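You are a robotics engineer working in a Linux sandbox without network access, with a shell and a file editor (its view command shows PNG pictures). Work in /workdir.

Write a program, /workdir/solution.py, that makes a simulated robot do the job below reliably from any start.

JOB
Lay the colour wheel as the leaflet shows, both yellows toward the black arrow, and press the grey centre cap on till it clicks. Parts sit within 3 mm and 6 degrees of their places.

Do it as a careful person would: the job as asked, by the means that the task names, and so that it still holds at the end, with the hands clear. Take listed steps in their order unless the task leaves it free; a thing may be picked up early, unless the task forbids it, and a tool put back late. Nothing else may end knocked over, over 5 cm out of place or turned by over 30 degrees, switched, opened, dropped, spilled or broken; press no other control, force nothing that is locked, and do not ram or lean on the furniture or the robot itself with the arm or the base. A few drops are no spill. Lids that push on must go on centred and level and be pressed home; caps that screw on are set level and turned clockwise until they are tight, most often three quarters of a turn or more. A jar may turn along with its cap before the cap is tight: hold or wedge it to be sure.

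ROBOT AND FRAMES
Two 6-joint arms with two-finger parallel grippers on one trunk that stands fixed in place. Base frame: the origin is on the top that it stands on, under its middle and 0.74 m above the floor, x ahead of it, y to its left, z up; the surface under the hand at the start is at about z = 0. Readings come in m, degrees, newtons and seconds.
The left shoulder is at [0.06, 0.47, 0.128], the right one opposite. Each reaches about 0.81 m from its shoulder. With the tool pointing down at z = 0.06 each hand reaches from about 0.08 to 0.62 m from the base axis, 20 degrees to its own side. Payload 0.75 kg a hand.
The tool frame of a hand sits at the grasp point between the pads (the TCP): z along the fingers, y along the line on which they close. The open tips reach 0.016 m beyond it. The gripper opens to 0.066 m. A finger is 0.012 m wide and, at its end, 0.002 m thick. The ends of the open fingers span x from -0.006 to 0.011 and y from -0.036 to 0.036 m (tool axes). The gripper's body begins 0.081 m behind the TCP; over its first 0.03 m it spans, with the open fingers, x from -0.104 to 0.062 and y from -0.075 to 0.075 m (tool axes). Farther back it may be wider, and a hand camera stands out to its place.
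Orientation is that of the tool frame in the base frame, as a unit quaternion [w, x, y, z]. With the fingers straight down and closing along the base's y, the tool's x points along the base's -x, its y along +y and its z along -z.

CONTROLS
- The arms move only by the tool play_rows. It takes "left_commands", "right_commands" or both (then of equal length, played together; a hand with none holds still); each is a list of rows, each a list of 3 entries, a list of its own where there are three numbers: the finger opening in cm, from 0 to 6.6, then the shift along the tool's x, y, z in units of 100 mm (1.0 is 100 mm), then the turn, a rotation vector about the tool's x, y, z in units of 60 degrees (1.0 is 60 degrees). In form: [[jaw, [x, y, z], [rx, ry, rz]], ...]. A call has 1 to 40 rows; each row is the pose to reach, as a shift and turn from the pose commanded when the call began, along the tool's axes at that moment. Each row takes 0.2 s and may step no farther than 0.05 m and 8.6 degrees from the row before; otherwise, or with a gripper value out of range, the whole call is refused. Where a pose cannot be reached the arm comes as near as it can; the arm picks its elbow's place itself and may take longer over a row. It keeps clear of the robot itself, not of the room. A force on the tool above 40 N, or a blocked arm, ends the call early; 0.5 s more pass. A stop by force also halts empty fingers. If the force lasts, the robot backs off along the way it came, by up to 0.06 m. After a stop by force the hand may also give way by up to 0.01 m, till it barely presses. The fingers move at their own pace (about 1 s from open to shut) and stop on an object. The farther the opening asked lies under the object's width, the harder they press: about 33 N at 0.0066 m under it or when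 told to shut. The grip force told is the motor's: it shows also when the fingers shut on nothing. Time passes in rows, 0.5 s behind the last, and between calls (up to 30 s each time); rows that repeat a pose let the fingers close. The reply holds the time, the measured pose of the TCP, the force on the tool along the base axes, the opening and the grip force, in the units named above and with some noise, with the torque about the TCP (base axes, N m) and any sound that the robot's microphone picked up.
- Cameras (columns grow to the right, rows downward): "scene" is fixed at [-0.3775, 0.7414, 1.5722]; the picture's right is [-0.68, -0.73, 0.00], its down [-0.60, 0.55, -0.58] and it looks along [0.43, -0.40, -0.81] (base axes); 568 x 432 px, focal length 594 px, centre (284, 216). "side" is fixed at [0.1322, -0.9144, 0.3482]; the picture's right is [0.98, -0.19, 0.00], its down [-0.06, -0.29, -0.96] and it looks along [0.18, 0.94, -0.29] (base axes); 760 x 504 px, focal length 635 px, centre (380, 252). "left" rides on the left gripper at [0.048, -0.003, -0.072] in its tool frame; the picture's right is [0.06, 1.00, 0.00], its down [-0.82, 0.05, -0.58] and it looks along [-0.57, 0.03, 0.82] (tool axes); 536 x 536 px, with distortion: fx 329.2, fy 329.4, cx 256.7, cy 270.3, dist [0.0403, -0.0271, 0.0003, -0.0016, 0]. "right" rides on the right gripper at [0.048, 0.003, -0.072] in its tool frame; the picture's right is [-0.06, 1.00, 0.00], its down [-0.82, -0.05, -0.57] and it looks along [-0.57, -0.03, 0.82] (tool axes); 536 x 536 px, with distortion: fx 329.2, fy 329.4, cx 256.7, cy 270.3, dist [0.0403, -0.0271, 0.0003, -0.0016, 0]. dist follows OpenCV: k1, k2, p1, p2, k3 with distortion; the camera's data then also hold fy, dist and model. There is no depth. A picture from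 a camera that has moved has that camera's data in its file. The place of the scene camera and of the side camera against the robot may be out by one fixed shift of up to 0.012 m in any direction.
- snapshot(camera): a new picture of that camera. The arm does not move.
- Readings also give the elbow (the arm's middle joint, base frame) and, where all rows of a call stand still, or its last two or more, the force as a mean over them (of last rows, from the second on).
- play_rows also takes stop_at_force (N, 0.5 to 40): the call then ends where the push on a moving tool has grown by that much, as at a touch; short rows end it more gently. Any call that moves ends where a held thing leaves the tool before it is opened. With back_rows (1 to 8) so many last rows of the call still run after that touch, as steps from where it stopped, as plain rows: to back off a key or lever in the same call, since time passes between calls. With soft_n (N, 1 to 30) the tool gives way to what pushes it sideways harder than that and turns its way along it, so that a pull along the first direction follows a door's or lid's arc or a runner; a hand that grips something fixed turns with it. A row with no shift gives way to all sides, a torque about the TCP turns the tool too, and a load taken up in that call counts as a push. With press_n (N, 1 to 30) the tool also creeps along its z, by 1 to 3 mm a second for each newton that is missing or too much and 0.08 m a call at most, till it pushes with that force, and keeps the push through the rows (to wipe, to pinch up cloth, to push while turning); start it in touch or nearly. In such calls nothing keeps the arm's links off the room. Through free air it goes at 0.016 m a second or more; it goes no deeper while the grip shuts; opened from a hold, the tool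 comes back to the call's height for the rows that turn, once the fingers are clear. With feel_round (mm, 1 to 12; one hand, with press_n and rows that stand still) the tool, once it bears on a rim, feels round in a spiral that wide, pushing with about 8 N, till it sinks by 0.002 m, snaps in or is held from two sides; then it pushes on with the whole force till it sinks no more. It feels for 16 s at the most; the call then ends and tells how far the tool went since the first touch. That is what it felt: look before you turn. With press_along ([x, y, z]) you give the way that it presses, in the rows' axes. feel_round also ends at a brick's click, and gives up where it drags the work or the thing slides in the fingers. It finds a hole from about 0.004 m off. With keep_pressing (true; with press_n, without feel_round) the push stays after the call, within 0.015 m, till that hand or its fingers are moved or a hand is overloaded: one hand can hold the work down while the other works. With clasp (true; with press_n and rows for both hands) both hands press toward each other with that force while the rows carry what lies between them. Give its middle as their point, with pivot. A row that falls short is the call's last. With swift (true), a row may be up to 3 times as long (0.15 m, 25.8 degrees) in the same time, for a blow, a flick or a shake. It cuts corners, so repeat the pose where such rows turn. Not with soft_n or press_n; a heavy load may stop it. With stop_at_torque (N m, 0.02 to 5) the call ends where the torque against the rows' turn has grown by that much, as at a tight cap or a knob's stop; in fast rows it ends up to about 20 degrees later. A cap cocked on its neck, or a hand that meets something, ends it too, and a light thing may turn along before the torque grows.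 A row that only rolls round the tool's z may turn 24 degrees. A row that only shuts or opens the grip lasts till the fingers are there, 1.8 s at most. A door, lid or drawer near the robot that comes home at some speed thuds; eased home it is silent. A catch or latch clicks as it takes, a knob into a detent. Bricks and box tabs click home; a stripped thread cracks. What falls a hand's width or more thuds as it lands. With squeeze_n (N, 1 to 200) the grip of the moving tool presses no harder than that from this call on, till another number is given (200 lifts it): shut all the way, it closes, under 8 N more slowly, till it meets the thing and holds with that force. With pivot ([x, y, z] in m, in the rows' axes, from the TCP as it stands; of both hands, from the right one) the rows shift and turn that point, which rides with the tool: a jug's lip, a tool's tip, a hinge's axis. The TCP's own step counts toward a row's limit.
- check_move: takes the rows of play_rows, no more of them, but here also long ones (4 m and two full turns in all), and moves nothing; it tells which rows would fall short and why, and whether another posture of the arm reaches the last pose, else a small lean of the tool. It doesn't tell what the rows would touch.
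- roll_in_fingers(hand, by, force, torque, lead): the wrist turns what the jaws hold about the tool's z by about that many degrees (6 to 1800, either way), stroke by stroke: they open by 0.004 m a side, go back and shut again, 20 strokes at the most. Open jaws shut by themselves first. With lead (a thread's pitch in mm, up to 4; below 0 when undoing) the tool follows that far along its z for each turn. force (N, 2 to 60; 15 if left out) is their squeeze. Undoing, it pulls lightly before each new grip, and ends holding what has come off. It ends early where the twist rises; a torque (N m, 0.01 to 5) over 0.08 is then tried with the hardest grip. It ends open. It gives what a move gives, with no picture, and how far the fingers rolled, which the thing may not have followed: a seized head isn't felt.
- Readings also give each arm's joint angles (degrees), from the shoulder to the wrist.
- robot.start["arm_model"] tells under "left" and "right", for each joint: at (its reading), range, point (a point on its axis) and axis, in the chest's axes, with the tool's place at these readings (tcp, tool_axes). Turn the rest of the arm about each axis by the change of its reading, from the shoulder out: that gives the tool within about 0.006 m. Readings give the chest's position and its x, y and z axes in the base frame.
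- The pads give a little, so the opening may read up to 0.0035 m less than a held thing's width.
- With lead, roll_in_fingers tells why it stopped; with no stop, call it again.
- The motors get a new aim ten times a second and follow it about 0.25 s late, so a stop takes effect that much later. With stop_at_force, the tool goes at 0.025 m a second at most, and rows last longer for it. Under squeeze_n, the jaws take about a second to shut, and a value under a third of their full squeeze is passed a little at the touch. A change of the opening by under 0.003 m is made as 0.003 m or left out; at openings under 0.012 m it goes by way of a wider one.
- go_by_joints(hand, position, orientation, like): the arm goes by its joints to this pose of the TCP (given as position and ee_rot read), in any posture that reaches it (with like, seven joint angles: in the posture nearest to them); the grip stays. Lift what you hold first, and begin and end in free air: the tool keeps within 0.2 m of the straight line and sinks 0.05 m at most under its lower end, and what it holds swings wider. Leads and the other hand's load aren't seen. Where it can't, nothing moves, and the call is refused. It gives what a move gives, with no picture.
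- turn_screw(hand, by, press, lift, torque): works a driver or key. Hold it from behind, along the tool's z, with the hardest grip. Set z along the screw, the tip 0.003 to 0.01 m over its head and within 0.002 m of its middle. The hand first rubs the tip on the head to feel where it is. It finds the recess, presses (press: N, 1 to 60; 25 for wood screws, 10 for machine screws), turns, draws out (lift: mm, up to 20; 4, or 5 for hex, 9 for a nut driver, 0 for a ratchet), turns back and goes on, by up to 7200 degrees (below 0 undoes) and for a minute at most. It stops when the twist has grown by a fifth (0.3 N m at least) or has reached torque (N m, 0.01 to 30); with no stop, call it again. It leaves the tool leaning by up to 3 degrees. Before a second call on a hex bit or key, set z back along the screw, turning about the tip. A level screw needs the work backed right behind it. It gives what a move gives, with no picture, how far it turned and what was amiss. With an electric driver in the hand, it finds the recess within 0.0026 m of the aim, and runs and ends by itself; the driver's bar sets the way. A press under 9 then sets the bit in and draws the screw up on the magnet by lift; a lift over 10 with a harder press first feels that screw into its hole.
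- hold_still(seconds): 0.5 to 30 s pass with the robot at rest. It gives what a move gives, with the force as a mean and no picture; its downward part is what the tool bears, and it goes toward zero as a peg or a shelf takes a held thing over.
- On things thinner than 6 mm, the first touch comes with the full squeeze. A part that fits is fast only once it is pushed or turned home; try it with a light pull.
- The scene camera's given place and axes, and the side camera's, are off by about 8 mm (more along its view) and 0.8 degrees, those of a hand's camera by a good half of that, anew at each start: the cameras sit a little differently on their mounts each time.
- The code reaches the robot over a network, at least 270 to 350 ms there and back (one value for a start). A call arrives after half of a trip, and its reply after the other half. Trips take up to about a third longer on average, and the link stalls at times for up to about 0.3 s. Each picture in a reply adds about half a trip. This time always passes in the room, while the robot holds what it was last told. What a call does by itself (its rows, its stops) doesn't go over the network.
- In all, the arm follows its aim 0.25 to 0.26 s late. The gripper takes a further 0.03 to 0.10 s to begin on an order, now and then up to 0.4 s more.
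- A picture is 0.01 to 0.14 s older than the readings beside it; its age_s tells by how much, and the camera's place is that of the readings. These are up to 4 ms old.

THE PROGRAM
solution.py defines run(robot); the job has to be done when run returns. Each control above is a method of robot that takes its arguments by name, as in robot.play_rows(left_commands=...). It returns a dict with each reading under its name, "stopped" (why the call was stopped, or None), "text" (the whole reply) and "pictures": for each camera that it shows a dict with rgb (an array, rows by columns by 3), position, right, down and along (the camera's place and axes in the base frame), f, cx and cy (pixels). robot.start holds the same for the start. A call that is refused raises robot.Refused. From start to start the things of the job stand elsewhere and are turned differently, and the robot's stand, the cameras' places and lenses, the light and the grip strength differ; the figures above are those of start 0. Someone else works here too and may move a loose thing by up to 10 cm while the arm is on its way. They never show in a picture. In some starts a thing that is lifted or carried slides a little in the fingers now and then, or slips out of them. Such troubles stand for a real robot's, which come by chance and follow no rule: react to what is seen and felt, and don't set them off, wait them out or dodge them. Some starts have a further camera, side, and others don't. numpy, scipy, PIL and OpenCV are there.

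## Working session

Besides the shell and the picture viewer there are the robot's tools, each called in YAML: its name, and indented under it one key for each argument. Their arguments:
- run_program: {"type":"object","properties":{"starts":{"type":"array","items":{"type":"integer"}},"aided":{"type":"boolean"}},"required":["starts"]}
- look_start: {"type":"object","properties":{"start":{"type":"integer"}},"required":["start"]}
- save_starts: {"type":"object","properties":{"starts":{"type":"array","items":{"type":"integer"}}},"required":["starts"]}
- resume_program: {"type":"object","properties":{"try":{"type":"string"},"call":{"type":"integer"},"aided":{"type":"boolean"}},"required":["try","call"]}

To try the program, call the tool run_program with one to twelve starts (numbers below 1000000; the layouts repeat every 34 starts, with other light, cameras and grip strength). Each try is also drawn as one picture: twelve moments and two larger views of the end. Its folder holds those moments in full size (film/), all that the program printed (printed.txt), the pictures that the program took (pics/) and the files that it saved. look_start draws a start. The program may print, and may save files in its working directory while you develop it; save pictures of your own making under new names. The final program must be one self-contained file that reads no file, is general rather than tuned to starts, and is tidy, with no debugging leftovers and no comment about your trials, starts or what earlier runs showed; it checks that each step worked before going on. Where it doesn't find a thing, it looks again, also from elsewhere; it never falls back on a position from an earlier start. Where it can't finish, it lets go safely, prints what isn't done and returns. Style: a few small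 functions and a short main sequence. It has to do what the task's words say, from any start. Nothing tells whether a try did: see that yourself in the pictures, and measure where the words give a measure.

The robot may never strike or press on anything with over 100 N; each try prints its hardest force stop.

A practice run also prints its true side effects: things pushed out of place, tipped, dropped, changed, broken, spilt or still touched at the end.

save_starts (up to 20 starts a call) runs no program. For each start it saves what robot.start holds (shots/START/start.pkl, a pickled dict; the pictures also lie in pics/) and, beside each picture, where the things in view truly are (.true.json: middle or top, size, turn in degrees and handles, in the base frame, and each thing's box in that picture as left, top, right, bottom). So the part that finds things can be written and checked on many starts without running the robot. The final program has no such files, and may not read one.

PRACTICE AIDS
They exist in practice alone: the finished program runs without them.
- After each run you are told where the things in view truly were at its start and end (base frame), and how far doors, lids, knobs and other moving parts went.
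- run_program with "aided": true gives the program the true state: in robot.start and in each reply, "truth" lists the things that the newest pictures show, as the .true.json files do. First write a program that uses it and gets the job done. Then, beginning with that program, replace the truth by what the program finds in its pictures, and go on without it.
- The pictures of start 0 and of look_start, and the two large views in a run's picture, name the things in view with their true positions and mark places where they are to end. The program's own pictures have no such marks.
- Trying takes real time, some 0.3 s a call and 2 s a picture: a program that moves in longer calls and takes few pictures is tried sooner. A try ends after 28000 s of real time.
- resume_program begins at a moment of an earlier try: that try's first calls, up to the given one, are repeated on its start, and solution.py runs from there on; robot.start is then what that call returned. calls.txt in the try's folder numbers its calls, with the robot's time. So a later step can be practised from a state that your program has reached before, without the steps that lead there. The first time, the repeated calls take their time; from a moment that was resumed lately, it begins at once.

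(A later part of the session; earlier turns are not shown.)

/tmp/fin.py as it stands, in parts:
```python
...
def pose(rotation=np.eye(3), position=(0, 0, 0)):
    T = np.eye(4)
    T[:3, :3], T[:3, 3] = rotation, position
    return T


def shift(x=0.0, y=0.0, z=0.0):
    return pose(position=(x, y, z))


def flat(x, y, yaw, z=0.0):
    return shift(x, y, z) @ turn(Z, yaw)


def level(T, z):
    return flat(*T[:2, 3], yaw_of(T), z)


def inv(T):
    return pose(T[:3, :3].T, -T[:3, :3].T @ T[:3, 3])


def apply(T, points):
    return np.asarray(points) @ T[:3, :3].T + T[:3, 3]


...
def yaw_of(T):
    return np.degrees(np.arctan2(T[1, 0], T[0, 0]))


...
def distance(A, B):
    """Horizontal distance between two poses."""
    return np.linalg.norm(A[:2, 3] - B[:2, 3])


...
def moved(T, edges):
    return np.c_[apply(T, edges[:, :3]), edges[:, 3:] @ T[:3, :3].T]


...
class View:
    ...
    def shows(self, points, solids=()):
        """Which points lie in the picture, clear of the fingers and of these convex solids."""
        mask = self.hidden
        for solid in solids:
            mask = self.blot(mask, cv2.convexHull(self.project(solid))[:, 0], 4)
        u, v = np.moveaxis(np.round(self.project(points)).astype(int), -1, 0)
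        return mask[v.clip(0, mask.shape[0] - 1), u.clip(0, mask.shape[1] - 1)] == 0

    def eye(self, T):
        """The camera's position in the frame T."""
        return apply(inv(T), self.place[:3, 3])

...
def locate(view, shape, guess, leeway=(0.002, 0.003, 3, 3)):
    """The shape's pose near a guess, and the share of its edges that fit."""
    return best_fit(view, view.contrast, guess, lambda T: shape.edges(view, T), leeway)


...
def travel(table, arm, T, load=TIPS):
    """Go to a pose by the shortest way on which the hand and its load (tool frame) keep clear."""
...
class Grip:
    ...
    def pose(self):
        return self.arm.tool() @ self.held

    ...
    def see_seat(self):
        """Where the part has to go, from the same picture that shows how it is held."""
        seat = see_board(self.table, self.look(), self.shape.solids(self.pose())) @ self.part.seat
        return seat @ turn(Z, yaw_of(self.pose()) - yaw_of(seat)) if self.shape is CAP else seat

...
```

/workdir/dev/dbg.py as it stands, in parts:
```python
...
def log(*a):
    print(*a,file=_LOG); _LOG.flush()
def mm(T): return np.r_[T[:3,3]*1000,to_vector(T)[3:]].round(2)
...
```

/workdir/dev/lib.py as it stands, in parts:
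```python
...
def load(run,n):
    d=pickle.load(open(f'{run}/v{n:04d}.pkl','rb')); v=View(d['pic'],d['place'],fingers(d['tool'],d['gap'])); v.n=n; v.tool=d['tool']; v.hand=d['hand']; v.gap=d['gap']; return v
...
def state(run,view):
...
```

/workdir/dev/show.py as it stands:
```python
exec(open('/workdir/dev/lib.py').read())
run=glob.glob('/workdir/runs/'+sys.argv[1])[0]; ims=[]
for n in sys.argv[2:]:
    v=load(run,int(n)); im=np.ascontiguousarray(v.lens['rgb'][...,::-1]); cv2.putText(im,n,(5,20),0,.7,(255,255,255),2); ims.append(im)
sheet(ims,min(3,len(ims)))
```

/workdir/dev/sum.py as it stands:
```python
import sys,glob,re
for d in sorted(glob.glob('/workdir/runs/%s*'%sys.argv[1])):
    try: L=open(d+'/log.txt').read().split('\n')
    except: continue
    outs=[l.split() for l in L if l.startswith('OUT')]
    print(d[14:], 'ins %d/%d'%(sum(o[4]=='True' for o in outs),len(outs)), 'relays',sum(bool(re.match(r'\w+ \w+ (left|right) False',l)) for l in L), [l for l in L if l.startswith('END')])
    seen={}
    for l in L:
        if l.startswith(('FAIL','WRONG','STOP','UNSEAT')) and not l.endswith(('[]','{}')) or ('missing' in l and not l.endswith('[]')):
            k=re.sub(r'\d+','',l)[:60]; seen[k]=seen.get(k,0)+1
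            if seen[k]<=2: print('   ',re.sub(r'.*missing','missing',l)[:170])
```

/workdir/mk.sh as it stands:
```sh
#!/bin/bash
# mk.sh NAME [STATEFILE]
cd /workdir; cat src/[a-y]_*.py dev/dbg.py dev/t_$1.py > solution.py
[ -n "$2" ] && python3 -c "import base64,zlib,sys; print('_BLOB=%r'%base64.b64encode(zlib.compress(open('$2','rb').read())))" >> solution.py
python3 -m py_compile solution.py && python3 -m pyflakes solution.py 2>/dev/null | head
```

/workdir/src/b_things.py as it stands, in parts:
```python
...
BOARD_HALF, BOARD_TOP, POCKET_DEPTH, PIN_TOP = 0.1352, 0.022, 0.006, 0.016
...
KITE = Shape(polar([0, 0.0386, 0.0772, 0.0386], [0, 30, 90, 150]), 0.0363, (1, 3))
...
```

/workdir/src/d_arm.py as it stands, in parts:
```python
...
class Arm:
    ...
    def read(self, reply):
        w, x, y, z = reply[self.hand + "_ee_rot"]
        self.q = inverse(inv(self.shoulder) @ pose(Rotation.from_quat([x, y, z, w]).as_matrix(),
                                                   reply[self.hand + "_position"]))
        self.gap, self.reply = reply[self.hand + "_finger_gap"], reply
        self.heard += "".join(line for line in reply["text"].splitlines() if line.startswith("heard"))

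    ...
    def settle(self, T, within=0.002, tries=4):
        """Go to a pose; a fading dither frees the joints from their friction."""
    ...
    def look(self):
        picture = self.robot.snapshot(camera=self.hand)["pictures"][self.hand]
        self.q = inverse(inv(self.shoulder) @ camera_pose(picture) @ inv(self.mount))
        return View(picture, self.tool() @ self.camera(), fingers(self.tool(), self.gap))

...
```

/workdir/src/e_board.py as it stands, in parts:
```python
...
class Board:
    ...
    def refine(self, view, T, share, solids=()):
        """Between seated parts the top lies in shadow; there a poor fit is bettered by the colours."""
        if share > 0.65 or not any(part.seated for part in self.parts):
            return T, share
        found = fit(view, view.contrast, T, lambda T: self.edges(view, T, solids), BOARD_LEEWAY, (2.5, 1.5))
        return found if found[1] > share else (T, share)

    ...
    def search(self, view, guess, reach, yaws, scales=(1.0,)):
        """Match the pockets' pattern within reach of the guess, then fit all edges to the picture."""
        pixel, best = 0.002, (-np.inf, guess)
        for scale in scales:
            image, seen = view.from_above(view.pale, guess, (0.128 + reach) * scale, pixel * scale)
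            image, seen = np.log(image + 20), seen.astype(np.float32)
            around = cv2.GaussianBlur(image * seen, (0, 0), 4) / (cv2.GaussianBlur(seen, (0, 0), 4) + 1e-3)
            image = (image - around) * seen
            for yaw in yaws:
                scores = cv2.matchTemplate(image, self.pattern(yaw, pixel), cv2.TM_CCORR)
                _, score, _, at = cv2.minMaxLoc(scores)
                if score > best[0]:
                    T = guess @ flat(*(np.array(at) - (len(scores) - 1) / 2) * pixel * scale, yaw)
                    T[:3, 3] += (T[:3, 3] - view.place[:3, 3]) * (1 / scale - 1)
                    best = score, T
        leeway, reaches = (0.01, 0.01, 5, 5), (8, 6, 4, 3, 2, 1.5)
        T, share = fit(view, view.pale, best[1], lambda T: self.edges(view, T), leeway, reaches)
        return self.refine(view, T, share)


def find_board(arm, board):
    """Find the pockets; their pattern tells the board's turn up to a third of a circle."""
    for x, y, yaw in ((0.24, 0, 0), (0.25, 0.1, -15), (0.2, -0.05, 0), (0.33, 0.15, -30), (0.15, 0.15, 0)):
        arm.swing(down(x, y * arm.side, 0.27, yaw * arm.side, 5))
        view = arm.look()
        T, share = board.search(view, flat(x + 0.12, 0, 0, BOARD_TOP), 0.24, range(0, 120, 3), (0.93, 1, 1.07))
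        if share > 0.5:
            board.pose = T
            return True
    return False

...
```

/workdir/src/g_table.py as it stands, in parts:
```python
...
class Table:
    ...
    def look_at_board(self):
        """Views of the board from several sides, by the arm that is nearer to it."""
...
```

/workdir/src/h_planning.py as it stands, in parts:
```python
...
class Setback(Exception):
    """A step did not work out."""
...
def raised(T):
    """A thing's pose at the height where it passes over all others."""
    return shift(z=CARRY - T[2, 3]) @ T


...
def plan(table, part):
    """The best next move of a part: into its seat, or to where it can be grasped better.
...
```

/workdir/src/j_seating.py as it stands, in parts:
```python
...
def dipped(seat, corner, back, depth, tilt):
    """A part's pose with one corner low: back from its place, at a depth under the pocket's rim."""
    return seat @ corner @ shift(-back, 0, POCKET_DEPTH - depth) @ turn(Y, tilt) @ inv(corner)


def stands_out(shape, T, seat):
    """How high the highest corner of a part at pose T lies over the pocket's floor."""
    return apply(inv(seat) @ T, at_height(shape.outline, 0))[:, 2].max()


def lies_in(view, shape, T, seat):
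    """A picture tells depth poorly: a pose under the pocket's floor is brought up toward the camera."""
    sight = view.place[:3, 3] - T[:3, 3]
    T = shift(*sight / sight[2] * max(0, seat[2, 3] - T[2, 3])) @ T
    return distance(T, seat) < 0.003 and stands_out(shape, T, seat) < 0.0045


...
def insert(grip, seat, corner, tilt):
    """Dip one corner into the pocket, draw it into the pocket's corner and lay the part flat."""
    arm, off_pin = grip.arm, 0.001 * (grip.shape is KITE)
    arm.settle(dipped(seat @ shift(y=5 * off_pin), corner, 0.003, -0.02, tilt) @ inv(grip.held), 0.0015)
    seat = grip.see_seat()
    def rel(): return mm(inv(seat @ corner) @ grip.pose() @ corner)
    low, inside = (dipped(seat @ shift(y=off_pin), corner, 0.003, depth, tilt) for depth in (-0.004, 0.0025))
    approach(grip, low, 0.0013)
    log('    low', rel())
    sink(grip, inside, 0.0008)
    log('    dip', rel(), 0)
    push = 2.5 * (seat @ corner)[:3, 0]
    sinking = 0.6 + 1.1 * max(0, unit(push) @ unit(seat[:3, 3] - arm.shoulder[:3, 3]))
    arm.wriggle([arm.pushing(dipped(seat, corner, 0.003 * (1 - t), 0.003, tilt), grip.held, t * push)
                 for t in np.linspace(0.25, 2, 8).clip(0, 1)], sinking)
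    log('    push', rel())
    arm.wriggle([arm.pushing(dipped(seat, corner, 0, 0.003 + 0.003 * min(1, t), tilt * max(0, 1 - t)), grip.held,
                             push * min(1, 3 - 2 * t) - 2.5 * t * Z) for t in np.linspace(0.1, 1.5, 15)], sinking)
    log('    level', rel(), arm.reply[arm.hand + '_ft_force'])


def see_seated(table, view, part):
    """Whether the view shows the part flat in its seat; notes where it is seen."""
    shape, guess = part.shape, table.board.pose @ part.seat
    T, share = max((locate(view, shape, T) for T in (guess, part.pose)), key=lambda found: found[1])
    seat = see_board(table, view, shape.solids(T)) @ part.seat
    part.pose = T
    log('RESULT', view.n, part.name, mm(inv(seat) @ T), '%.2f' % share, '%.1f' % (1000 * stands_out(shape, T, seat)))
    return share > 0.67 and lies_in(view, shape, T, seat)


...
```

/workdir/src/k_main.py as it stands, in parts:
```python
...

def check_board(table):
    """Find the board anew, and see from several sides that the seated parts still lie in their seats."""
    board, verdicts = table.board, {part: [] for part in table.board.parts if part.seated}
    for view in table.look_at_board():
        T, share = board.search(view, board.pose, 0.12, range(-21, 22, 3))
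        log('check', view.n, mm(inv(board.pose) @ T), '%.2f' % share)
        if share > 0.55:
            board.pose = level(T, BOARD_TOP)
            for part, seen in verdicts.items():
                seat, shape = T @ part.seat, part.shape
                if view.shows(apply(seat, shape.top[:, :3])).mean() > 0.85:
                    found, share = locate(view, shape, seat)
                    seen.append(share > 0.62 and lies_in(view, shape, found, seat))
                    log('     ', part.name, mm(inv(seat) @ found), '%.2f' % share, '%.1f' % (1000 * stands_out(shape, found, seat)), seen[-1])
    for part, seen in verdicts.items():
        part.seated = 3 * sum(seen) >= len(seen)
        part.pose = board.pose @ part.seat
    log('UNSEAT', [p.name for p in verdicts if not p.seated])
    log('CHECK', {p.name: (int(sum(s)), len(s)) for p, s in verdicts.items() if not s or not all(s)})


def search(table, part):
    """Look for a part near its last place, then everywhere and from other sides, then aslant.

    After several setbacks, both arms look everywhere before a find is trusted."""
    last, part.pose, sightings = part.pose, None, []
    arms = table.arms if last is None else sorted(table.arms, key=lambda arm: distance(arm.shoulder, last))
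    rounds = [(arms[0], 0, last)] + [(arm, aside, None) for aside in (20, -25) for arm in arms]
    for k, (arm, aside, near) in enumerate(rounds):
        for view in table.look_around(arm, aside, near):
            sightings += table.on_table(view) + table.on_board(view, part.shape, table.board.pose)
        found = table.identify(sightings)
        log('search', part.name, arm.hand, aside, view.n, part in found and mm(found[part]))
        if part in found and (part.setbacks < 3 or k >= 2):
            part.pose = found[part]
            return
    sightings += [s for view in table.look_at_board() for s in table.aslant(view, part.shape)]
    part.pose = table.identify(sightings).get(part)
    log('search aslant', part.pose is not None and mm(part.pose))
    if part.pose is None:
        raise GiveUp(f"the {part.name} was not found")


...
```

View /workdir/v/a.jpg

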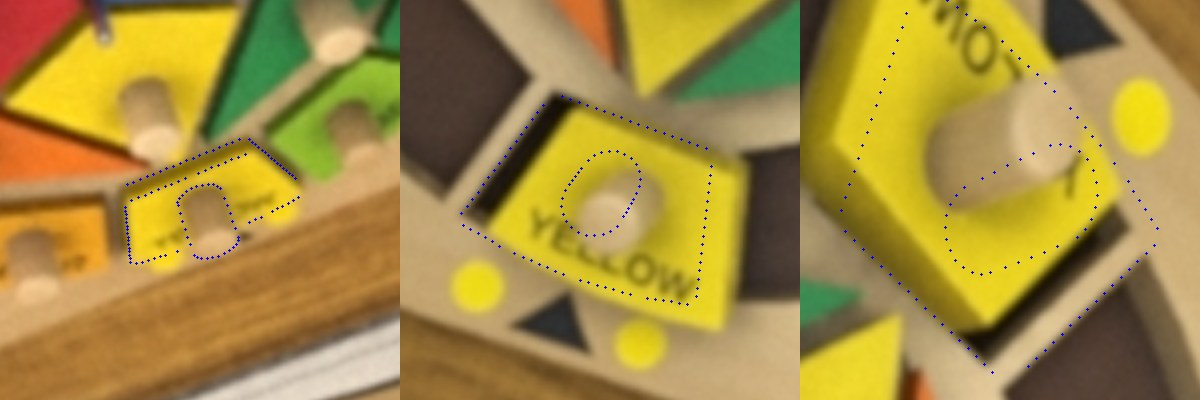

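```bash
cd /workdir && sed -n 202,262p runs/047_start80/log.txt | grep -v "   board\|held" | cut -c1-130; echo; sed -n 225,247p runs/047_start105/log.txt | grep -v "   board\|held" | cut -c1-130
```

```text
== state 381 amber segment
amber segment left True [-123.13 -123.13   -8.61] [-44.  58.  41.   4.  72. 161.]
  seen 107 [ 0.1   0.1   1.58 -0.19 -0.18  0.  ] abs [216.58 153.66   2.44]
  gap 0.0116 24.8 [ 0.09 -0.25  1.21 -0.17 -0.12  0.08]
   part in seat [ 1.3  -0.16 50.14  0.2  -0.37  0.44]
  try 0 corner heading 158 9
   part in seat [ 1.78  2.93 28.1   6.34 -5.66 -0.21]
    low [-2.72  0.51 12.14  0.13  9.1   0.07]
    dip [-3.59 -0.61  3.57 -0.05  9.07  0.01] 0
    push [-0.17  0.27  1.27  0.07  8.67 -0.19]
    level [ 1.37  1.28  2.82  0.23 -0.08  0.4 ] [-7.4, 7.5, 3.1]
   part in seat [-0.66  2.66  3.41 10.93 -0.19 -1.34]
OUT amber segment 0 False [-0.66  2.66  3.41 10.93 -0.19 -1.34]
  try 1 corner heading -127 9
   part in seat [-2.33  3.54 28.68  5.86  5.41 -0.01]
    low [-2.72  0.07  5.11 -0.19  8.96 -0.12]
    dip [-3.43  0.45  3.21 -0.04  9.03 -0.11] 0
    push [-1.37  0.46  1.41  0.1   9.1  -0.08]
    level [ 1.26 -0.09  1.36 -0.3  -0.16 -0.22] [0.9, -1.4, 8.5]
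   part in seat [ 0.3   1.34  3.07  9.07  0.3  -1.29]
OUT amber segment 1 False [ 0.3   1.34  3.07  9.07  0.3  -1.29]
  try 2 corner heading 157 4
   part in seat [ -3.82 -18.82  22.5    1.53  -2.39  -0.99]
    low [11.21  5.8   5.78  0.2   3.54  0.45]
    dip [ 8.66  4.89  4.9  -0.14  4.05  0.46] 0
    push [10.23  4.53  5.19  0.03  3.5   0.36]
    level [16.6   6.29  4.37 -0.5   1.33  0.39] [-0.9, 0.3, 7.8]
   part in seat [ -5.5  -16.25   6.36   1.03  -0.8    0.23]
OUT amber segment 2 False [ -5.5  -16.25   6.36   1.03  -0.8    0.23]
  try 3 corner heading 156 4
   part in seat [ -2.59 -13.2   19.17   2.88  -2.32   0.31]
    low [10.18  6.73  9.22  0.11  3.72  0.15]
    dip [8.62 6.31 4.71 0.03 4.01 0.57] 0
    push [9.93 5.7  5.07 0.14 3.57 0.01]
    level [16.17  6.64  5.76 -0.54  1.59  0.54] [4.5, -4.2, 11.2]
   part in seat [ -5.35 -16.68   6.22   0.41  -0.69   0.07]
OUT amber segment 3 False [ -5.35 -16.68   6.22   0.41  -0.69   0.07]
FAIL amber segment Setback('it does not go into its pocket') 118 ['', '']
check 118 [-2.39 -3.23  0.06 -0.2   0.03  0.23] 0.80
      yellow kite [ 0.5   0.48  0.95  0.61 -0.92  0.06] 1.00 1.3 True
      red kite [-0.67  1.77 -1.32 -0.43 -0.72 -0.15] 0.85 -0.8 True
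      blue kite [-0.86 -0.61  0.63  0.5   0.69  0.  ] 0.98 0.9 True

   part in seat [ 0.35  5.18  4.22  9.14  0.99 -1.17]
OUT amber segment 0 False [ 0.35  5.18  4.22  9.14  0.99 -1.17]
  try 1 corner heading -124 9
   part in seat [-0.89  3.84 32.61  7.75  5.18 -0.01]
    low [-3.38 -0.56  8.65 -0.15  9.18  0.06]
    dip [-2.71  0.64  3.54  0.09  9.1   0.09] 0
    push [ 1.36 -0.17  3.96 -0.26  8.77  0.12]
    level [ 0.78  0.63  3.05 -0.03  0.13 -0.37] [7.4, -8.3, 11.7]
   part in seat [ 1.31  5.06  4.04 11.68  2.07 -1.93]
OUT amber segment 1 False [ 1.31  5.06  4.04 11.68  2.07 -1.93]
  try 2 corner heading 160 9
   part in seat [ 2.13  4.12 29.76  6.41 -5.71  0.11]
    low [-3.2   0.49 10.31 -0.06  8.88 -0.19]
    dip [-3.56  0.4   3.87 -0.18  9.11 -0.08] 0
    push [ 0.73 -0.3   3.38 -0.17  8.69  0.01]
    level [ 0.52  1.91  7.3  -0.8   2.03 -0.45] [-0.5, -1.3, 5.7]
```

```bash
cd /workdir && python3 - <<'E'
import re
p='src/j_seating.py'; s=open(p).read()
s=s.replace("""    arm.settle(dipped(seat @ shift(y=5 * off_pin), corner, 0.003, -0.02, tilt) @ inv(grip.held), 0.0015)
    seat = grip.see_seat()
""","""    above = dipped(seat @ shift(y=5 * off_pin), corner, 0.003, -0.02, tilt)
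    arm.settle(above @ inv(grip.held), 0.0015)
    if distance(grip.pose(), above) > 0.006:
        raise Setback("its pocket is out of reach in this grasp")
    seat = grip.see_seat()
""")
s=s.replace("def see_seated(table, view, part):","def see_seated(table, view, part, least=0.67):").replace("return share > 0.67 and lies_in","return share > least and lies_in")
open(p,'w').write(s)
p='src/k_main.py'; s=open(p).read()
a=s.index("def check_board(table):"); b=s.index("def search(table, part):")
s=s[:a]+'''def look_closely(table, part):
    """Check the seat of a part that the views from afar left in doubt."""
    part.seated = False
    with suppress(Setback, Stopped):
        move = plan(table, part)
        travel(table, move.arm, raised(part.pose) @ move.grasp)
        part.seated = see_seated(table, move.arm.look(), part, 0.75)


def check_board(table):
    """Find the board anew, and see that the seated parts still lie in their seats. The cap holds the kites."""
    board, capped = table.board, table.parts[-1].seated
    verdicts = {part: [] for part in board.parts if part.seated and not (capped and part.shape is KITE)}
    for view in table.look_at_board():
        T, share = board.search(view, board.pose, 0.12, range(-21, 22, 3))
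        log('check', view.n, mm(inv(board.pose) @ T), '%.2f' % share)
        if share > 0.55:
            board.pose = level(T, BOARD_TOP)
            for part, seen in verdicts.items():
                seat, shape = T @ part.seat, part.shape
                if view.shows(apply(seat, shape.top[:, :3])).mean() > 0.85:
                    found, share = locate(view, shape, seat)
                    seen.append(share > 0.62 and lies_in(view, shape, found, seat))
                    log('     ', part.name, mm(inv(seat) @ found), '%.2f' % share, '%.1f' % (1000 * stands_out(shape, found, seat)), seen[-1])
    log('CHECK', {p.name: (int(sum(s)), len(s)) for p, s in verdicts.items() if not s or not all(s)})
    for part, seen in verdicts.items():
        part.pose = board.pose @ part.seat
        if 2 * sum(seen) <= len(seen):
            look_closely(table, part)
    log('UNSEAT', [p.name for p in verdicts if not p.seated])


'''+s[b:]
open(p,'w').write(s)
E
grep -n -B12 -A3 "^STOP" runs/047_start117/log.txt | grep -v "   board\|held" | cut -c1-250; grep -h "^  try" runs/04[047]*/log.txt | awk '{print $2,$NF}' | sort | uniq -c
```

```text
513-   part in seat [  8.15 -22.59  22.73   4.56   2.02  -2.13]
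514-    low [24.26 -9.66  7.92  0.08  3.91  0.17]
515-    dip [21.06 -8.8   7.42  0.31  4.77 -0.03] 0
516-    push [20.99 -7.09  7.76  0.4   4.85  0.14]
517-    level [ 33.42 -10.26   8.42   0.51   1.52  -0.02] [2.7, 3.1, 16.3]
520-   part in seat [ 12.36 -31.88  11.93  -0.38   0.89   7.43]
521-OUT lime segment 2 False [ 12.36 -31.88  11.93  -0.38   0.89   7.43]
522-  try 3 corner heading -162 4
523:STOP out of reach ['right hand out of reach, approached as far as the arm can: row 2 (row 2: joint 2 at its end (1 is at the shoulder); short by 0.011 m and 0.0 degrees)'] [  45.77   75.73    2.85    0.54   99.03 -145.61] [  45.69   76.92   -1.36
524-FAIL lime segment Stopped('out of reach') 190 ['', '']
525-check 190 [ 2.27 -1.12 -0.29 -0.33  0.03  0.12] 0.73
526-      yellow kite [-0.42 -0.14 -0.38  0.55  0.96 -0.2 ] 0.97 -0.0 True
      4 0 5
      2 0 7
    376 0 9
     23 1 9
      3 2 4
      2 2 9
      2 3 4
```

```bash
cd /workdir && ./mk.sh full
```

```text
(no output)
```

run_program:
  starts: [80,117,111,148,151,130,135]

```text
start 80: the program ran to its end; ended at 1698 s after 766 calls; force stops 0; side effects: none; picture: runs/048_start80/film.png
truly, at the start (base frame, m): colour wheel board middle [0.412, 0.117, 0.019], turned -88.0 degrees; yellow kite middle [0.486, 0.375, 0.014], turned -69.0 degrees; red kite middle [0.529, 0.504, 0.014], turned -136.0 degrees; blue kite middle [0.3, 0.382, 0.014], turned 95.0 degrees; orange triangle middle [0.561, -0.194, 0.014], turned 21.0 degrees; violet triangle middle [0.389, -0.12, 0.014], turned -109.0 degrees; green triangle middle [0.361, -0.307, 0.014], turned -86.0 degrees; yellow segment middle [0.195, 0.051, 0.014], turned -175.0 degrees; amber segment middle [0.217, 0.156, 0.014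], turned 103.0 degrees; orange segment middle [0.586, -0.298, 0.014], turned 11.0 degrees; scarlet segment middle [0.266, 0.31, 0.014], turned 9.0 degrees; red segment middle [0.144, 0.249, 0.014], turned 51.0 degrees; magenta segment middle [0.269, -0.221, 0.014], turned -167.0 degrees; violet segment middle [0.347, 0.455, 0.014], turned -12.0 degrees; indigo segment middle [0.075, -0.058, 0.014], turned 173.0 degrees; blue segment middle [0.526, 0.59, 0.014], turned 166.0 degrees
truly, at the end (base frame, m): colour wheel board middle [0.412, 0.117, 0.019], turned -88.0 degrees; yellow kite middle [0.451, 0.118, 0.03], turned -88.0 degrees; red kite middle [0.395, 0.084, 0.03], turned 152.0 degrees; blue kite middle [0.392, 0.148, 0.03], turned 32.0 degrees; orange triangle middle [0.443, 0.069, 0.03], turned -148.0 degrees; violet triangle middle [0.355, 0.114, 0.03], turned 92.0 degrees; green triangle middle [0.44, 0.167, 0.03], turned -28.0 degrees; yellow segment middle [0.509, 0.12, 0.03], turned -88.0 degrees; amber segment middle [0.498, 0.071, 0.03], turned -118.0 degrees; orange segment middle [0.463, 0.034, 0.03], turned -148.0 degrees; scarlet segment middle [0.416, 0.02, 0.03], turned -178.0 degrees; red segment middle [0.367, 0.032, 0.03], turned 152.0 degrees; magenta segment middle [0.33, 0.065, 0.03], turned 122.0 degrees; violet segment middle [0.316, 0.113, 0.03], turned 92.0 degrees; indigo segment middle [0.328, 0.162, 0.03], turned 62.0 degrees; blue segment middle [0.361, 0.198, 0.03], turned 32.0 degrees

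start 117: the program ran to its end; ended at 1833 s after 837 calls; force stops 0; side effects: none; picture: runs/048_start117/film.png
truly, at the start (base frame, m): colour wheel board middle [0.414, -0.075, 0.019], turned -94.0 degrees; yellow kite middle [0.464, 0.222, 0.014], turned -66.0 degrees; red kite middle [0.124, 0.347, 0.014], turned 86.0 degrees; blue kite middle [0.06, 0.14, 0.014], turned -144.0 degrees; orange triangle middle [0.245, -0.329, 0.014], turned 100.0 degrees; violet triangle middle [0.595, -0.308, 0.014], turned 26.0 degrees; green triangle middle [0.221, -0.462, 0.014], turned 56.0 degrees; yellow segment middle [0.415, -0.548, 0.014], turned -158.0 degrees; amber segment middle [0.401, 0.118, 0.014], turned 160.0 degrees; orange segment middle [0.168, -0.208, 0.014], turned -94.0 degrees; scarlet segment middle [0.449, 0.305, 0.014], turned 170.0 degrees; red segment middle [0.296, 0.222, 0.014], turned 86.0 degrees; magenta segment middle [0.077, -0.204, 0.014], turned 64.0 degrees; violet segment middle [0.252, 0.428, 0.014], turned -42.0 degrees; indigo segment middle [0.564, -0.416, 0.014], turned -143.0 degrees; blue segment middle [0.155, -0.029, 0.014], turned -5.0 degrees
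truly, at the end (base frame, m): colour wheel board middle [0.412, -0.075, 0.019], turned -94.0 degrees; yellow kite middle [0.45, -0.077, 0.03], turned -94.0 degrees; red kite middle [0.391, -0.106, 0.03], turned 146.0 degrees; blue kite middle [0.395, -0.042, 0.03], turned 26.0 degrees; orange triangle middle [0.438, -0.127, 0.03], turned -154.0 degrees; violet triangle middle [0.354, -0.07, 0.03], turned 86.0 degrees; green triangle middle [0.443, -0.027, 0.03], turned -34.0 degrees; yellow segment middle [0.508, -0.081, 0.03], turned -94.0 degrees; amber segment middle [0.492, -0.128, 0.03], turned -124.0 degrees; orange segment middle [0.455, -0.162, 0.03], turned -154.0 degrees; scarlet segment middle [0.406, -0.171, 0.03], turned 177.0 degrees; red segment middle [0.358, -0.155, 0.03], turned 146.0 degrees; magenta segment middle [0.326, -0.118, 0.03], turned 116.0 degrees; violet segment middle [0.316, -0.069, 0.03], turned 87.0 degrees; indigo segment middle [0.331, -0.021, 0.03], turned 56.0 degrees; blue segment middle [0.369, 0.011, 0.03], turned 26.0 degrees

start 111: the program ran to its end; ended at 1868 s after 830 calls; force stops 0; side effects: none; picture: runs/048_start111/film.png
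truly, at the start (base frame, m): colour wheel board middle [0.405, 0.003, 0.019], turned -88.0 degrees; yellow kite middle [0.544, 0.203, 0.014], turned 92.0 degrees; red kite middle [0.524, 0.389, 0.014], turned -10.0 degrees; blue kite middle [0.424, 0.216, 0.014], turned 1.0 degrees; orange triangle middle [0.552, -0.214, 0.014], turned 70.0 degrees; violet triangle middle [0.076, -0.102, 0.014], turned 36.0 degrees; green triangle middle [0.476, -0.492, 0.014], turned -124.0 degrees; yellow segment middle [0.248, -0.189, 0.014], turned -122.0 degrees; amber segment middle [0.174, 0.114, 0.014], turned 21.0 degrees; orange segment middle [0.299, -0.418, 0.014], turned -78.0 degrees; scarlet segment middle [0.269, 0.284, 0.014], turned 9.0 degrees; red segment middle [0.368, 0.387, 0.014], turned -175.0 degrees; magenta segment middle [0.176, -0.343, 0.014], turned 16.0 degrees; violet segment middle [0.437, 0.5, 0.014], turned -101.0 degrees; indigo segment middle [0.478, -0.319, 0.014], turned -86.0 degrees; blue segment middle [0.296, 0.21, 0.014], turned 19.0 degrees
truly, at the end (base frame, m): colour wheel board middle [0.402, 0.003, 0.019], turned -88.0 degrees; yellow kite middle [0.439, 0.005, 0.03], turned -88.0 degrees; red kite middle [0.384, -0.03, 0.03], turned 152.0 degrees; blue kite middle [0.381, 0.035, 0.03], turned 32.0 degrees; orange triangle middle [0.433, -0.046, 0.03], turned -148.0 degrees; violet triangle middle [0.344, 0.002, 0.03], turned 92.0 degrees; green triangle middle [0.43, 0.053, 0.03], turned -28.0 degrees; yellow segment middle [0.498, 0.007, 0.03], turned -88.0 degrees; amber segment middle [0.487, -0.042, 0.03], turned -117.0 degrees; orange segment middle [0.453, -0.079, 0.03], turned -148.0 degrees; scarlet segment middle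 [0.406, -0.093, 0.03], turned -177.0 degrees; red segment middle [0.356, -0.082, 0.03], turned 152.0 degrees; magenta segment middle [0.32, -0.048, 0.03], turned 122.0 degrees; violet segment middle [0.306, -0.001, 0.03], turned 92.0 degrees; indigo segment middle [0.316, 0.049, 0.03], turned 62.0 degrees; blue segment middle [0.349, 0.085, 0.03], turned 32.0 degrees
The teal segment needs another try: the fingers missed it

start 148: the program ran to its end; ended at 1671 s after 764 calls; force stops 0; side effects: none; picture: runs/048_start148/film.png
truly, at the start (base frame, m): colour wheel board middle [0.412, 0.117, 0.019], turned -88.0 degrees; yellow kite middle [0.486, 0.375, 0.014], turned -69.0 degrees; red kite middle [0.529, 0.504, 0.014], turned -136.0 degrees; blue kite middle [0.3, 0.382, 0.014], turned 95.0 degrees; orange triangle middle [0.561, -0.194, 0.014], turned 21.0 degrees; violet triangle middle [0.389, -0.12, 0.014], turned -109.0 degrees; green triangle middle [0.361, -0.307, 0.014], turned -86.0 degrees; yellow segment middle [0.195, 0.051, 0.014], turned -175.0 degrees; amber segment middle [0.217, 0.156, 0.014], turned 103.0 degrees; orange segment middle [0.586, -0.298, 0.014], turned 11.0 degrees; scarlet segment middle [0.266, 0.31, 0.014], turned 9.0 degrees; red segment middle [0.144, 0.249, 0.014], turned 51.0 degrees; magenta segment middle [0.269, -0.221, 0.014], turned -167.0 degrees; violet segment middle [0.347, 0.455, 0.014], turned -12.0 degrees; indigo segment middle [0.075, -0.058, 0.014], turned 173.0 degrees; blue segment middle [0.526, 0.59, 0.014], turned 166.0 degrees
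truly, at the end (base frame, m): colour wheel board middle [0.408, 0.122, 0.019], turned -87.0 degrees; yellow kite middle [0.446, 0.123, 0.03], turned -87.0 degrees; red kite middle [0.391, 0.089, 0.03], turned 152.0 degrees; blue kite middle [0.388, 0.153, 0.03], turned 33.0 degrees; orange triangle middle [0.44, 0.073, 0.03], turned -147.0 degrees; violet triangle middle [0.351, 0.117, 0.03], turned 93.0 degrees; green triangle middle [0.436, 0.171, 0.03], turned -27.0 degrees; yellow segment middle [0.505, 0.125, 0.03], turned -88.0 degrees; amber segment middle [0.494, 0.077, 0.03], turned -118.0 degrees; orange segment middle [0.46, 0.04, 0.03], turned -147.0 degrees; scarlet segment middle [0.412, 0.025, 0.03], turned -178.0 degrees; red segment middle [0.364, 0.037, 0.03], turned 153.0 degrees; magenta segment middle [0.327, 0.07, 0.03], turned 122.0 degrees; violet segment middle [0.312, 0.117, 0.03], turned 93.0 degrees; indigo segment middle [0.323, 0.166, 0.03], turned 63.0 degrees; blue segment middle [0.356, 0.203, 0.03], turned 32.0 degrees

start 151: the program ran to its end; ended at 1808 s after 801 calls; force stops 0; side effects: none; picture: runs/048_start151/film.png
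truly, at the start (base frame, m): colour wheel board middle [0.414, -0.075, 0.019], turned -94.0 degrees; yellow kite middle [0.464, 0.222, 0.014], turned -66.0 degrees; red kite middle [0.124, 0.347, 0.014], turned 86.0 degrees; blue kite middle [0.06, 0.14, 0.014], turned -144.0 degrees; orange triangle middle [0.245, -0.329, 0.014], turned 100.0 degrees; violet triangle middle [0.595, -0.308, 0.014], turned 26.0 degrees; green triangle middle [0.221, -0.462, 0.014], turned 56.0 degrees; yellow segment middle [0.415, -0.548, 0.014], turned -158.0 degrees; amber segment middle [0.401, 0.118, 0.014], turned 160.0 degrees; orange segment middle [0.168, -0.208, 0.014], turned -94.0 degrees; scarlet segment middle [0.449, 0.305, 0.014], turned 170.0 degrees; red segment middle [0.296, 0.222, 0.014], turned 86.0 degrees; magenta segment middle [0.077, -0.204, 0.014], turned 64.0 degrees; violet segment middle [0.252, 0.428, 0.014], turned -42.0 degrees; indigo segment middle [0.564, -0.416, 0.014], turned -143.0 degrees; blue segment middle [0.155, -0.029, 0.014], turned -5.0 degrees
truly, at the end (base frame, m): colour wheel board middle [0.413, -0.076, 0.019], turned -94.0 degrees; yellow kite middle [0.451, -0.078, 0.03], turned -94.0 degrees; red kite middle [0.392, -0.108, 0.03], turned 146.0 degrees; blue kite middle [0.397, -0.042, 0.03], turned 26.0 degrees; orange triangle middle [0.44, -0.126, 0.03], turned -154.0 degrees; violet triangle middle [0.356, -0.07, 0.03], turned 86.0 degrees; green triangle middle [0.444, -0.028, 0.03], turned -34.0 degrees; yellow segment middle [0.51, -0.082, 0.03], turned -94.0 degrees; amber segment middle [0.494, -0.129, 0.03], turned -124.0 degrees; orange segment middle [0.456, -0.162, 0.03], turned -154.0 degrees; scarlet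 segment middle [0.407, -0.172, 0.03], turned 176.0 degrees; red segment middle [0.359, -0.155, 0.03], turned 147.0 degrees; magenta segment middle [0.327, -0.118, 0.03], turned 116.0 degrees; violet segment middle [0.317, -0.069, 0.03], turned 86.0 degrees; indigo segment middle [0.333, -0.021, 0.03], turned 56.0 degrees; blue segment middle [0.371, 0.012, 0.03], turned 26.0 degrees

start 130: the program ran to its end; ended at 1950 s after 859 calls; force stops 0; side effects: none; picture: runs/048_start130/film.png
truly, at the start (base frame, m): colour wheel board middle [0.375, -0.1, 0.019], turned -1.0 degrees; yellow kite middle [0.588, 0.232, 0.014], turned 156.0 degrees; red kite middle [0.414, 0.282, 0.014], turned 20.0 degrees; blue kite middle [0.137, 0.059, 0.014], turned 76.0 degrees; orange triangle middle [0.538, -0.38, 0.014], turned -10.0 degrees; violet triangle middle [0.46, -0.284, 0.014], turned -8.0 degrees; green triangle middle [0.368, -0.606, 0.014], turned 131.0 degrees; yellow segment middle [0.278, -0.366, 0.014], turned 33.0 degrees; amber segment middle [0.395, 0.151, 0.014], turned 103.0 degrees; orange segment middle [0.108, -0.229, 0.014], turned -34.0 degrees; scarlet segment middle [0.518, 0.337, 0.014], turned 155.0 degrees; red segment middle [0.169, 0.355, 0.014], turned 141.0 degrees; magenta segment middle [0.404, -0.462, 0.014], turned -135.0 degrees; violet segment middle [0.155, 0.186, 0.014], turned 179.0 degrees; indigo segment middle [0.2, -0.337, 0.014], turned -8.0 degrees; blue segment middle [0.266, 0.117, 0.014], turned 157.0 degrees
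truly, at the end (base frame, m): colour wheel board middle [0.376, -0.099, 0.019], turned -1.0 degrees; yellow kite middle [0.377, -0.062, 0.03], turned -1.0 degrees; red kite middle [0.408, -0.119, 0.03], turned -121.0 degrees; blue kite middle [0.343, -0.117, 0.03], turned 119.0 degrees; orange triangle middle [0.427, -0.071, 0.03], turned -61.0 degrees; violet triangle middle [0.375, -0.157, 0.03], turned 179.0 degrees; green triangle middle [0.326, -0.069, 0.03], turned 59.0 degrees; yellow segment middle [0.378, -0.003, 0.03], turned -1.0 degrees; amber segment middle [0.426, -0.017, 0.03], turned -31.0 degrees; orange segment middle [0.461, -0.053, 0.03], turned -62.0 degrees; scarlet segment middle [0.473, -0.101, 0.03], turned -91.0 degrees; red segment middle [0.458, -0.149, 0.03], turned -121.0 degrees; magenta segment middle [0.422, -0.184, 0.03], turned -152.0 degrees; violet segment middle [0.374, -0.195, 0.03], turned 179.0 degrees; indigo segment middle [0.325, -0.181, 0.03], turned 149.0 degrees; blue segment middle [0.291, -0.146, 0.03], turned 119.0 degrees

start 135: the program ran to its end; ended at 1741 s after 781 calls; force stops 0; side effects: none; picture: runs/048_start135/film.png
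truly, at the start (base frame, m): colour wheel board middle [0.39, 0.05, 0.019], turned -90.0 degrees; yellow kite middle [0.509, 0.358, 0.014], turned -168.0 degrees; red kite middle [0.308, 0.314, 0.014], turned -5.0 degrees; blue kite middle [0.512, 0.256, 0.014], turned -42.0 degrees; orange triangle middle [0.545, -0.192, 0.014], turned 106.0 degrees; violet triangle middle [0.467, -0.209, 0.014], turned -98.0 degrees; green triangle middle [0.535, -0.359, 0.014], turned -16.0 degrees; yellow segment middle [0.321, -0.178, 0.014], turned -153.0 degrees; amber segment middle [0.35, 0.405, 0.014], turned -160.0 degrees; orange segment middle [0.13, -0.035, 0.014], turned 159.0 degrees; scarlet segment middle [0.213, 0.318, 0.014], turned 172.0 degrees; red segment middle [0.269, 0.416, 0.014], turned 65.0 degrees; magenta segment middle [0.072, -0.196, 0.014], turned -170.0 degrees; violet segment middle [0.432, 0.429, 0.014], turned 99.0 degrees; indigo segment middle [0.29, -0.263, 0.014], turned -77.0 degrees; blue segment middle [0.173, 0.104, 0.014], turned 142.0 degrees
truly, at the end (base frame, m): colour wheel board middle [0.388, 0.051, 0.019], turned -90.0 degrees; yellow kite middle [0.426, 0.052, 0.03], turned -90.0 degrees; red kite middle [0.37, 0.019, 0.03], turned 150.0 degrees; blue kite middle [0.369, 0.083, 0.03], turned 30.0 degrees; orange triangle middle [0.417, 0.001, 0.03], turned -150.0 degrees; violet triangle middle [0.33, 0.052, 0.03], turned 90.0 degrees; green triangle middle [0.417, 0.101, 0.03], turned -30.0 degrees; yellow segment middle [0.485, 0.051, 0.03], turned -90.0 degrees; amber segment middle [0.472, 0.004, 0.03], turned -120.0 degrees; orange segment middle [0.437, -0.032, 0.03], turned -149.0 degrees; scarlet segment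 middle [0.389, -0.045, 0.03], turned -179.0 degrees; red segment middle [0.34, -0.033, 0.03], turned 149.0 degrees; magenta segment middle [0.305, 0.003, 0.03], turned 120.0 degrees; violet segment middle [0.292, 0.05, 0.03], turned 90.0 degrees; indigo segment middle [0.304, 0.099, 0.03], turned 60.0 degrees; blue segment middle [0.339, 0.134, 0.03], turned 30.0 degrees
```

```bash
cd /workdir && python3 dev/sum.py 048 && for d in runs/048*; do echo $d snap $(grep -c snap $d/log.txt) results $(grep -c RESULT $d/log.txt) $(grep RESULT $d/log.txt | awk '{print $(NF-1)}' | sort -n | head -2); done; grep -h -A6 "^CHECK" runs/048*/log.txt | grep "RESULT" | cut -c1-120; grep -B4 -A12 "^FAIL" runs/048_start111/log.txt | grep -v "^      " | cut -c1-130; grep "^search" runs/048_start111/log.txt
```

```text
048_start111 ins 18/18 relays 7 ['END 1868.2 831 1029 136 235']
    FAIL teal segment Setback('the fingers missed it') 153 ['', '']
048_start117 ins 19/20 relays 6 ['END 1832.6 838 1052 142 244']
048_start130 ins 18/20 relays 7 ['END 1950.0 860 1081 155 241']
048_start135 ins 18/21 relays 5 ['END 1740.7 782 1013 143 241']
048_start148 ins 18/18 relays 6 ['END 1670.8 765 987 148 241']
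048_start151 ins 18/19 relays 6 ['END 1807.4 802 1012 138 241']
048_start80 ins 18/19 relays 6 ['END 1698.0 767 1003 149 241']
runs/048_start111 snap 1 results 18 0.80 0.85
runs/048_start117 snap 1 results 23 0.84 0.84
runs/048_start130 snap 1 results 39 0.80 0.80
runs/048_start135 snap 1 results 18 0.83 0.84
runs/048_start148 snap 1 results 18 0.77 0.81
runs/048_start151 snap 1 results 19 0.82 0.83
runs/048_start80 snap 1 results 18 0.79 0.80
RESULT 201 amber segment [-0.43 -0.49  1.56 -1.66 -0.26  0.21] 0.97 2.0
RESULT 202 blue segment [-0.46 -1.08  1.56 -0.38  0.25 -0.07] 0.99 1.7
RESULT 203 green segment [-0.06 -0.5   1.32 -0.63  0.01 -1.02] 1.00 1.5
RESULT 188 yellow kite [ 0.62  0.13  1.23  0.48  0.34 -0.06] 1.00 1.5
RESULT 189 red kite [-0.66 -0.4   0.95  0.54  0.31  0.01] 0.87 1.3
RESULT 190 blue kite [-0.84 -0.35 -0.41  0.19  0.64  0.01] 0.90 -0.1
RESULT 217 yellow segment [ 1.16 -0.25  1.15 -0.79  0.83 -0.01] 0.99 1.6
RESULT 218 green segment [-0.18 -0.25  0.67 -0.42  0.24 -0.71] 0.82 0.8
RESULT 219 lime segment [ 0.31 -0.5   1.42 -0.32  0.27  0.26] 0.85 1.6
RESULT 195 lime segment [ 0.1  -0.13  1.57 -1.29  0.09  0.2 ] 0.99 1.9
== state 622 teal segment
teal segment right False [ 46.59 173.87  -0.  ] [ 79.  36.  84.   0.  63. 107.]
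  seen 152 [-1.12 -0.79  1.08 -0.18 -0.13  0.65] abs [ 438.72 -244.76    0.07]
  gap 0.0 23.9 [ 0.53 -0.54 -0.49 -0.07  0.07 -0.11]
FAIL teal segment Setback('the fingers missed it') 153 ['', '']
check 153 [-0.48  1.54 -0.25  0.05 -0.3   0.09] 0.73
search teal segment right 0 160 [ 403.85 -286.76    2.41   -0.      0.05   13.13]
```

```bash
cd /workdir && grep "^check\|^CHECK" runs/048_start130/log.txt | cut -c1-150; grep -h "^check" runs/04[0-8]*/log.txt | awk '{print int($NF*10)}' | sort -n | uniq -c; grep "   board" runs/048_start130/log.txt | awk '{print int($NF*10)}' | sort -n | uniq -c;  python3 dev/show.py 048_start130 183 185 186
```

```text
check 96 [ 0.24  0.37 -0.23  0.11  0.12  0.09] 0.78
check 97 [ 0.42  0.    0.15  0.05  0.08 -0.  ] 0.83
check 98 [-0.51  0.14 -0.22  0.08  0.    0.02] 0.83
check 99 [-0.51 -0.41 -0.55  0.01 -0.05  0.02] 0.81
check 100 [ 0.61  0.2   0.01  0.   -0.09 -0.05] 0.78
CHECK {}
check 183 [ 1.3  -0.1  -0.02  1.14  0.69 18.4 ] 0.26
check 184 [  1.41   0.37  -0.18   0.33   0.85 -12.41] 0.25
check 185 [0.86 0.75 0.45 0.12 0.04 5.61] 0.26
check 186 [ 1.24  1.69  0.46 -0.13  0.36  3.  ] 0.30
check 187 [  0.72   0.13   0.52   0.79  -0.18 -12.21] 0.28
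CHECK {'yellow kite': (0, 0), 'red kite': (0, 0), 'blue kite': (0, 0), 'orange triangle': (0, 0), 'violet triangle': (0, 0), 'green triangle': (0, 0),
check 212 [-0.37  0.42  0.55 -0.07 -0.77 10.56] 0.27
check 213 [-1.   -0.65  1.44 -0.31 -0.02 -0.06] 0.69
check 214 [ 0.94  0.64  0.04 -0.07 -0.    0.02] 0.75
check 215 [ -0.4   -0.04   0.8    1.15  -0.7  -11.13] 0.29
check 216 [ 0.48  0.05  0.    0.33 -0.32  6.45] 0.25
CHECK {'yellow segment': (0, 0), 'green segment': (0, 0), 'lime segment': (0, 0)}
      7 2
      2 3
      2 5
     85 6
    192 7
    138 8
    101 9
      3 10
      9 5
     30 6
     45 7
     14 8
      1 9
```

View /workdir/v/a.jpg

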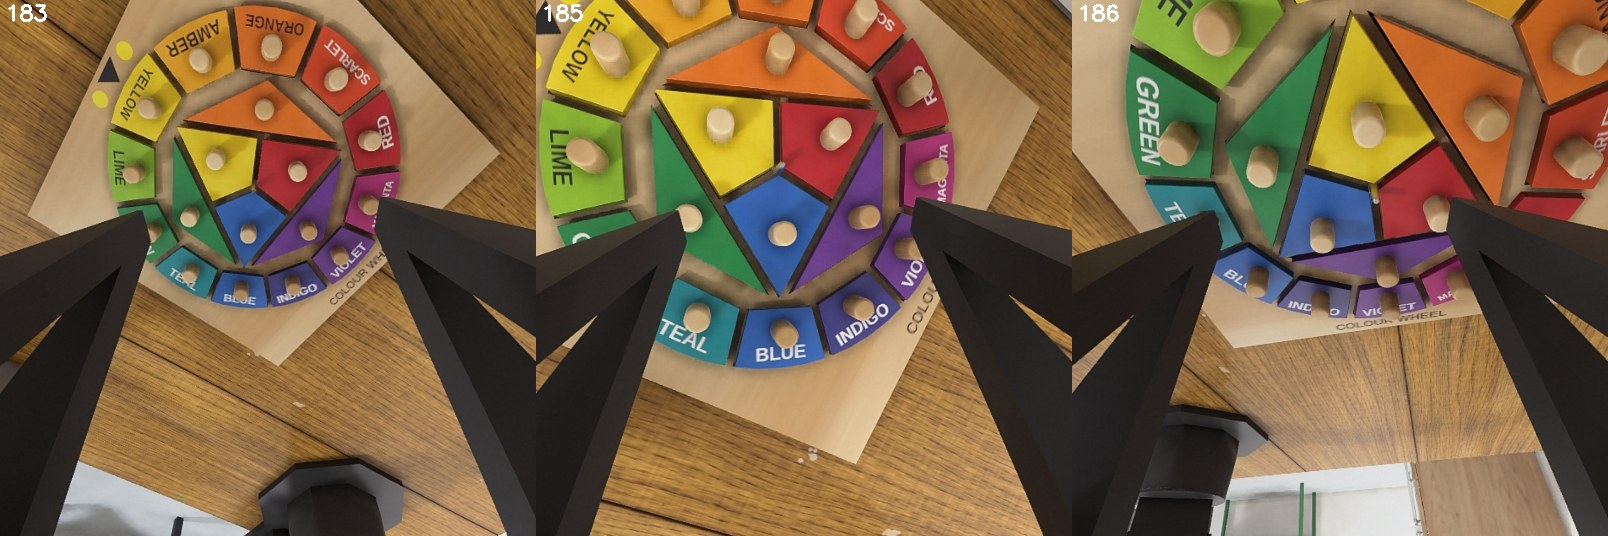

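```bash
cd /workdir && python3 - <<'E'
p='src/e_board.py'; s=open(p).read()
s=s.replace('''        return self.refine(view, T, share)


def find_board''','''        return self.refine(view, T, share)

    def find_again(self, view):
        """The board's pose, if it has been moved. A full wheel's pattern hardly shows its turn: try each."""
        best = self.pose, 0.0
        for yaw in sorted(range(-21, 22, 3), key=abs):
            best = max(best, self.search(view, self.pose, 0.12, [yaw]), key=lambda found: found[1])
            if best[1] > 0.62:
                break
        return best


def find_board''')
open(p,'w').write(s)
p='src/k_main.py'; s=open(p).read()
s=s.replace("board.search(view, board.pose, 0.12, range(-21, 22, 3))","board.find_again(view)")
open(p,'w').write(s)
E
cat > /tmp/y.py <<'E'
exec(open('/workdir/dev/lib.py').read())
rng=np.random.default_rng(0)
for run,ns in (('048_start130',[96,98,183,184,185,186,187,212,215,216]),('047_start111',[181,182,183,184]),('047_start80',[118,119,120])):
    run='/workdir/runs/'+run
    for n in ns:
        v=load(run,n); t=state(run,n)
        if n>180:
            for p in t.board.parts: p.seated=True
        P=t.board.pose; out=[]
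        for k in range(4):
            t.board.pose=P@(flat(*rng.uniform(-.07,.07,2),rng.uniform(-20,20)) if k else np.eye(4))
            t0=time.time(); T,s=t.board.find_again(v); out.append('%.2f %4.1f %4.1f %.1fs |'%(s,1000*distance(T,P),yaw_of(inv(P)@T),time.time()-t0))
        print(n,*out)
E
python3 /tmp/y.py
```

```text
96 0.76  0.5  0.1 0.1s | 0.77  0.5  0.1 0.8s | 0.76  0.5  0.1 0.6s | 0.76  0.5  0.1 0.0s |
98 0.81  0.7  0.2 0.1s | 0.63  0.7 -29.9 0.4s | 0.81  0.7  0.2 0.2s | 0.81  0.7  0.2 0.1s |
183 0.66  0.6  0.0 0.1s | 0.66  0.6  0.0 1.0s | 0.65  0.6  0.0 0.4s | 0.65  0.6  0.0 1.0s |
184 0.54  0.5 -0.0 1.4s | 0.53  0.5 -0.0 1.3s | 0.54  0.7  0.0 1.3s | 0.54  0.5 -0.0 1.4s |
185 0.57  0.5 -0.0 1.4s | 0.57  0.5 -0.0 1.4s | 0.57  0.5 -0.0 1.3s | 0.58  0.5 -0.0 1.4s |
186 0.65  0.6 -0.0 0.1s | 0.65  0.6 -0.0 0.2s | 0.71  1.0  0.1 0.5s | 0.72  1.0  0.1 1.0s |
187 0.52  0.3 -0.1 1.5s | 0.53  0.6 -0.1 1.4s | 0.52  0.3 -0.1 1.4s | 0.54  0.3 -0.2 1.4s |
212 0.70  0.8  0.1 0.1s | 0.71  0.7  0.1 0.4s | 0.69  0.8  0.1 0.3s | 0.69  0.8  0.1 0.9s |
215 0.82  0.7  0.1 0.1s | 0.82  0.7  0.1 0.1s | 0.73  1.1  0.3 1.1s | 0.73  0.2  0.3 0.3s |
216 0.53  0.3  0.1 1.3s | 0.52  0.3  0.1 1.2s | 0.53  0.3  0.1 1.3s | 0.53  0.3  0.1 1.3s |
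181 0.66  0.4  0.2 0.1s | 0.65  0.5  0.2 1.0s | 0.66  0.4  0.2 0.8s | 0.64  0.4  0.2 0.7s |
182 0.66  0.2  0.1 0.1s | 0.69  0.4  0.0 0.4s | 0.67  0.2  0.2 0.4s | 0.66  0.2  0.2 0.7s |
183 0.74  0.3  0.3 0.1s | 0.74  0.3  0.3 0.1s | 0.72  0.2  0.2 1.1s | 0.74  0.2  0.3 0.7s |
184 0.71  0.4 -0.1 0.1s | 0.72  0.4 -0.1 0.8s | 0.71  0.4 -0.1 0.9s | 0.71  0.4 -0.1 0.4s |
118 0.80  4.3  0.3 0.1s | 0.80  4.3  0.3 0.6s | 0.80  4.3  0.3 0.0s | 0.80  4.3  0.3 0.3s |
119 0.84  4.3  0.3 0.1s | 0.84  4.3  0.3 0.1s | 0.84  4.3  0.3 0.0s | 0.84  4.3  0.3 0.6s |
120 0.87  4.4  0.3 0.1s | 0.87  4.4  0.3 0.7s | 0.87  4.4  0.3 0.4s | 0.87  4.4  0.3 0.7s |
```

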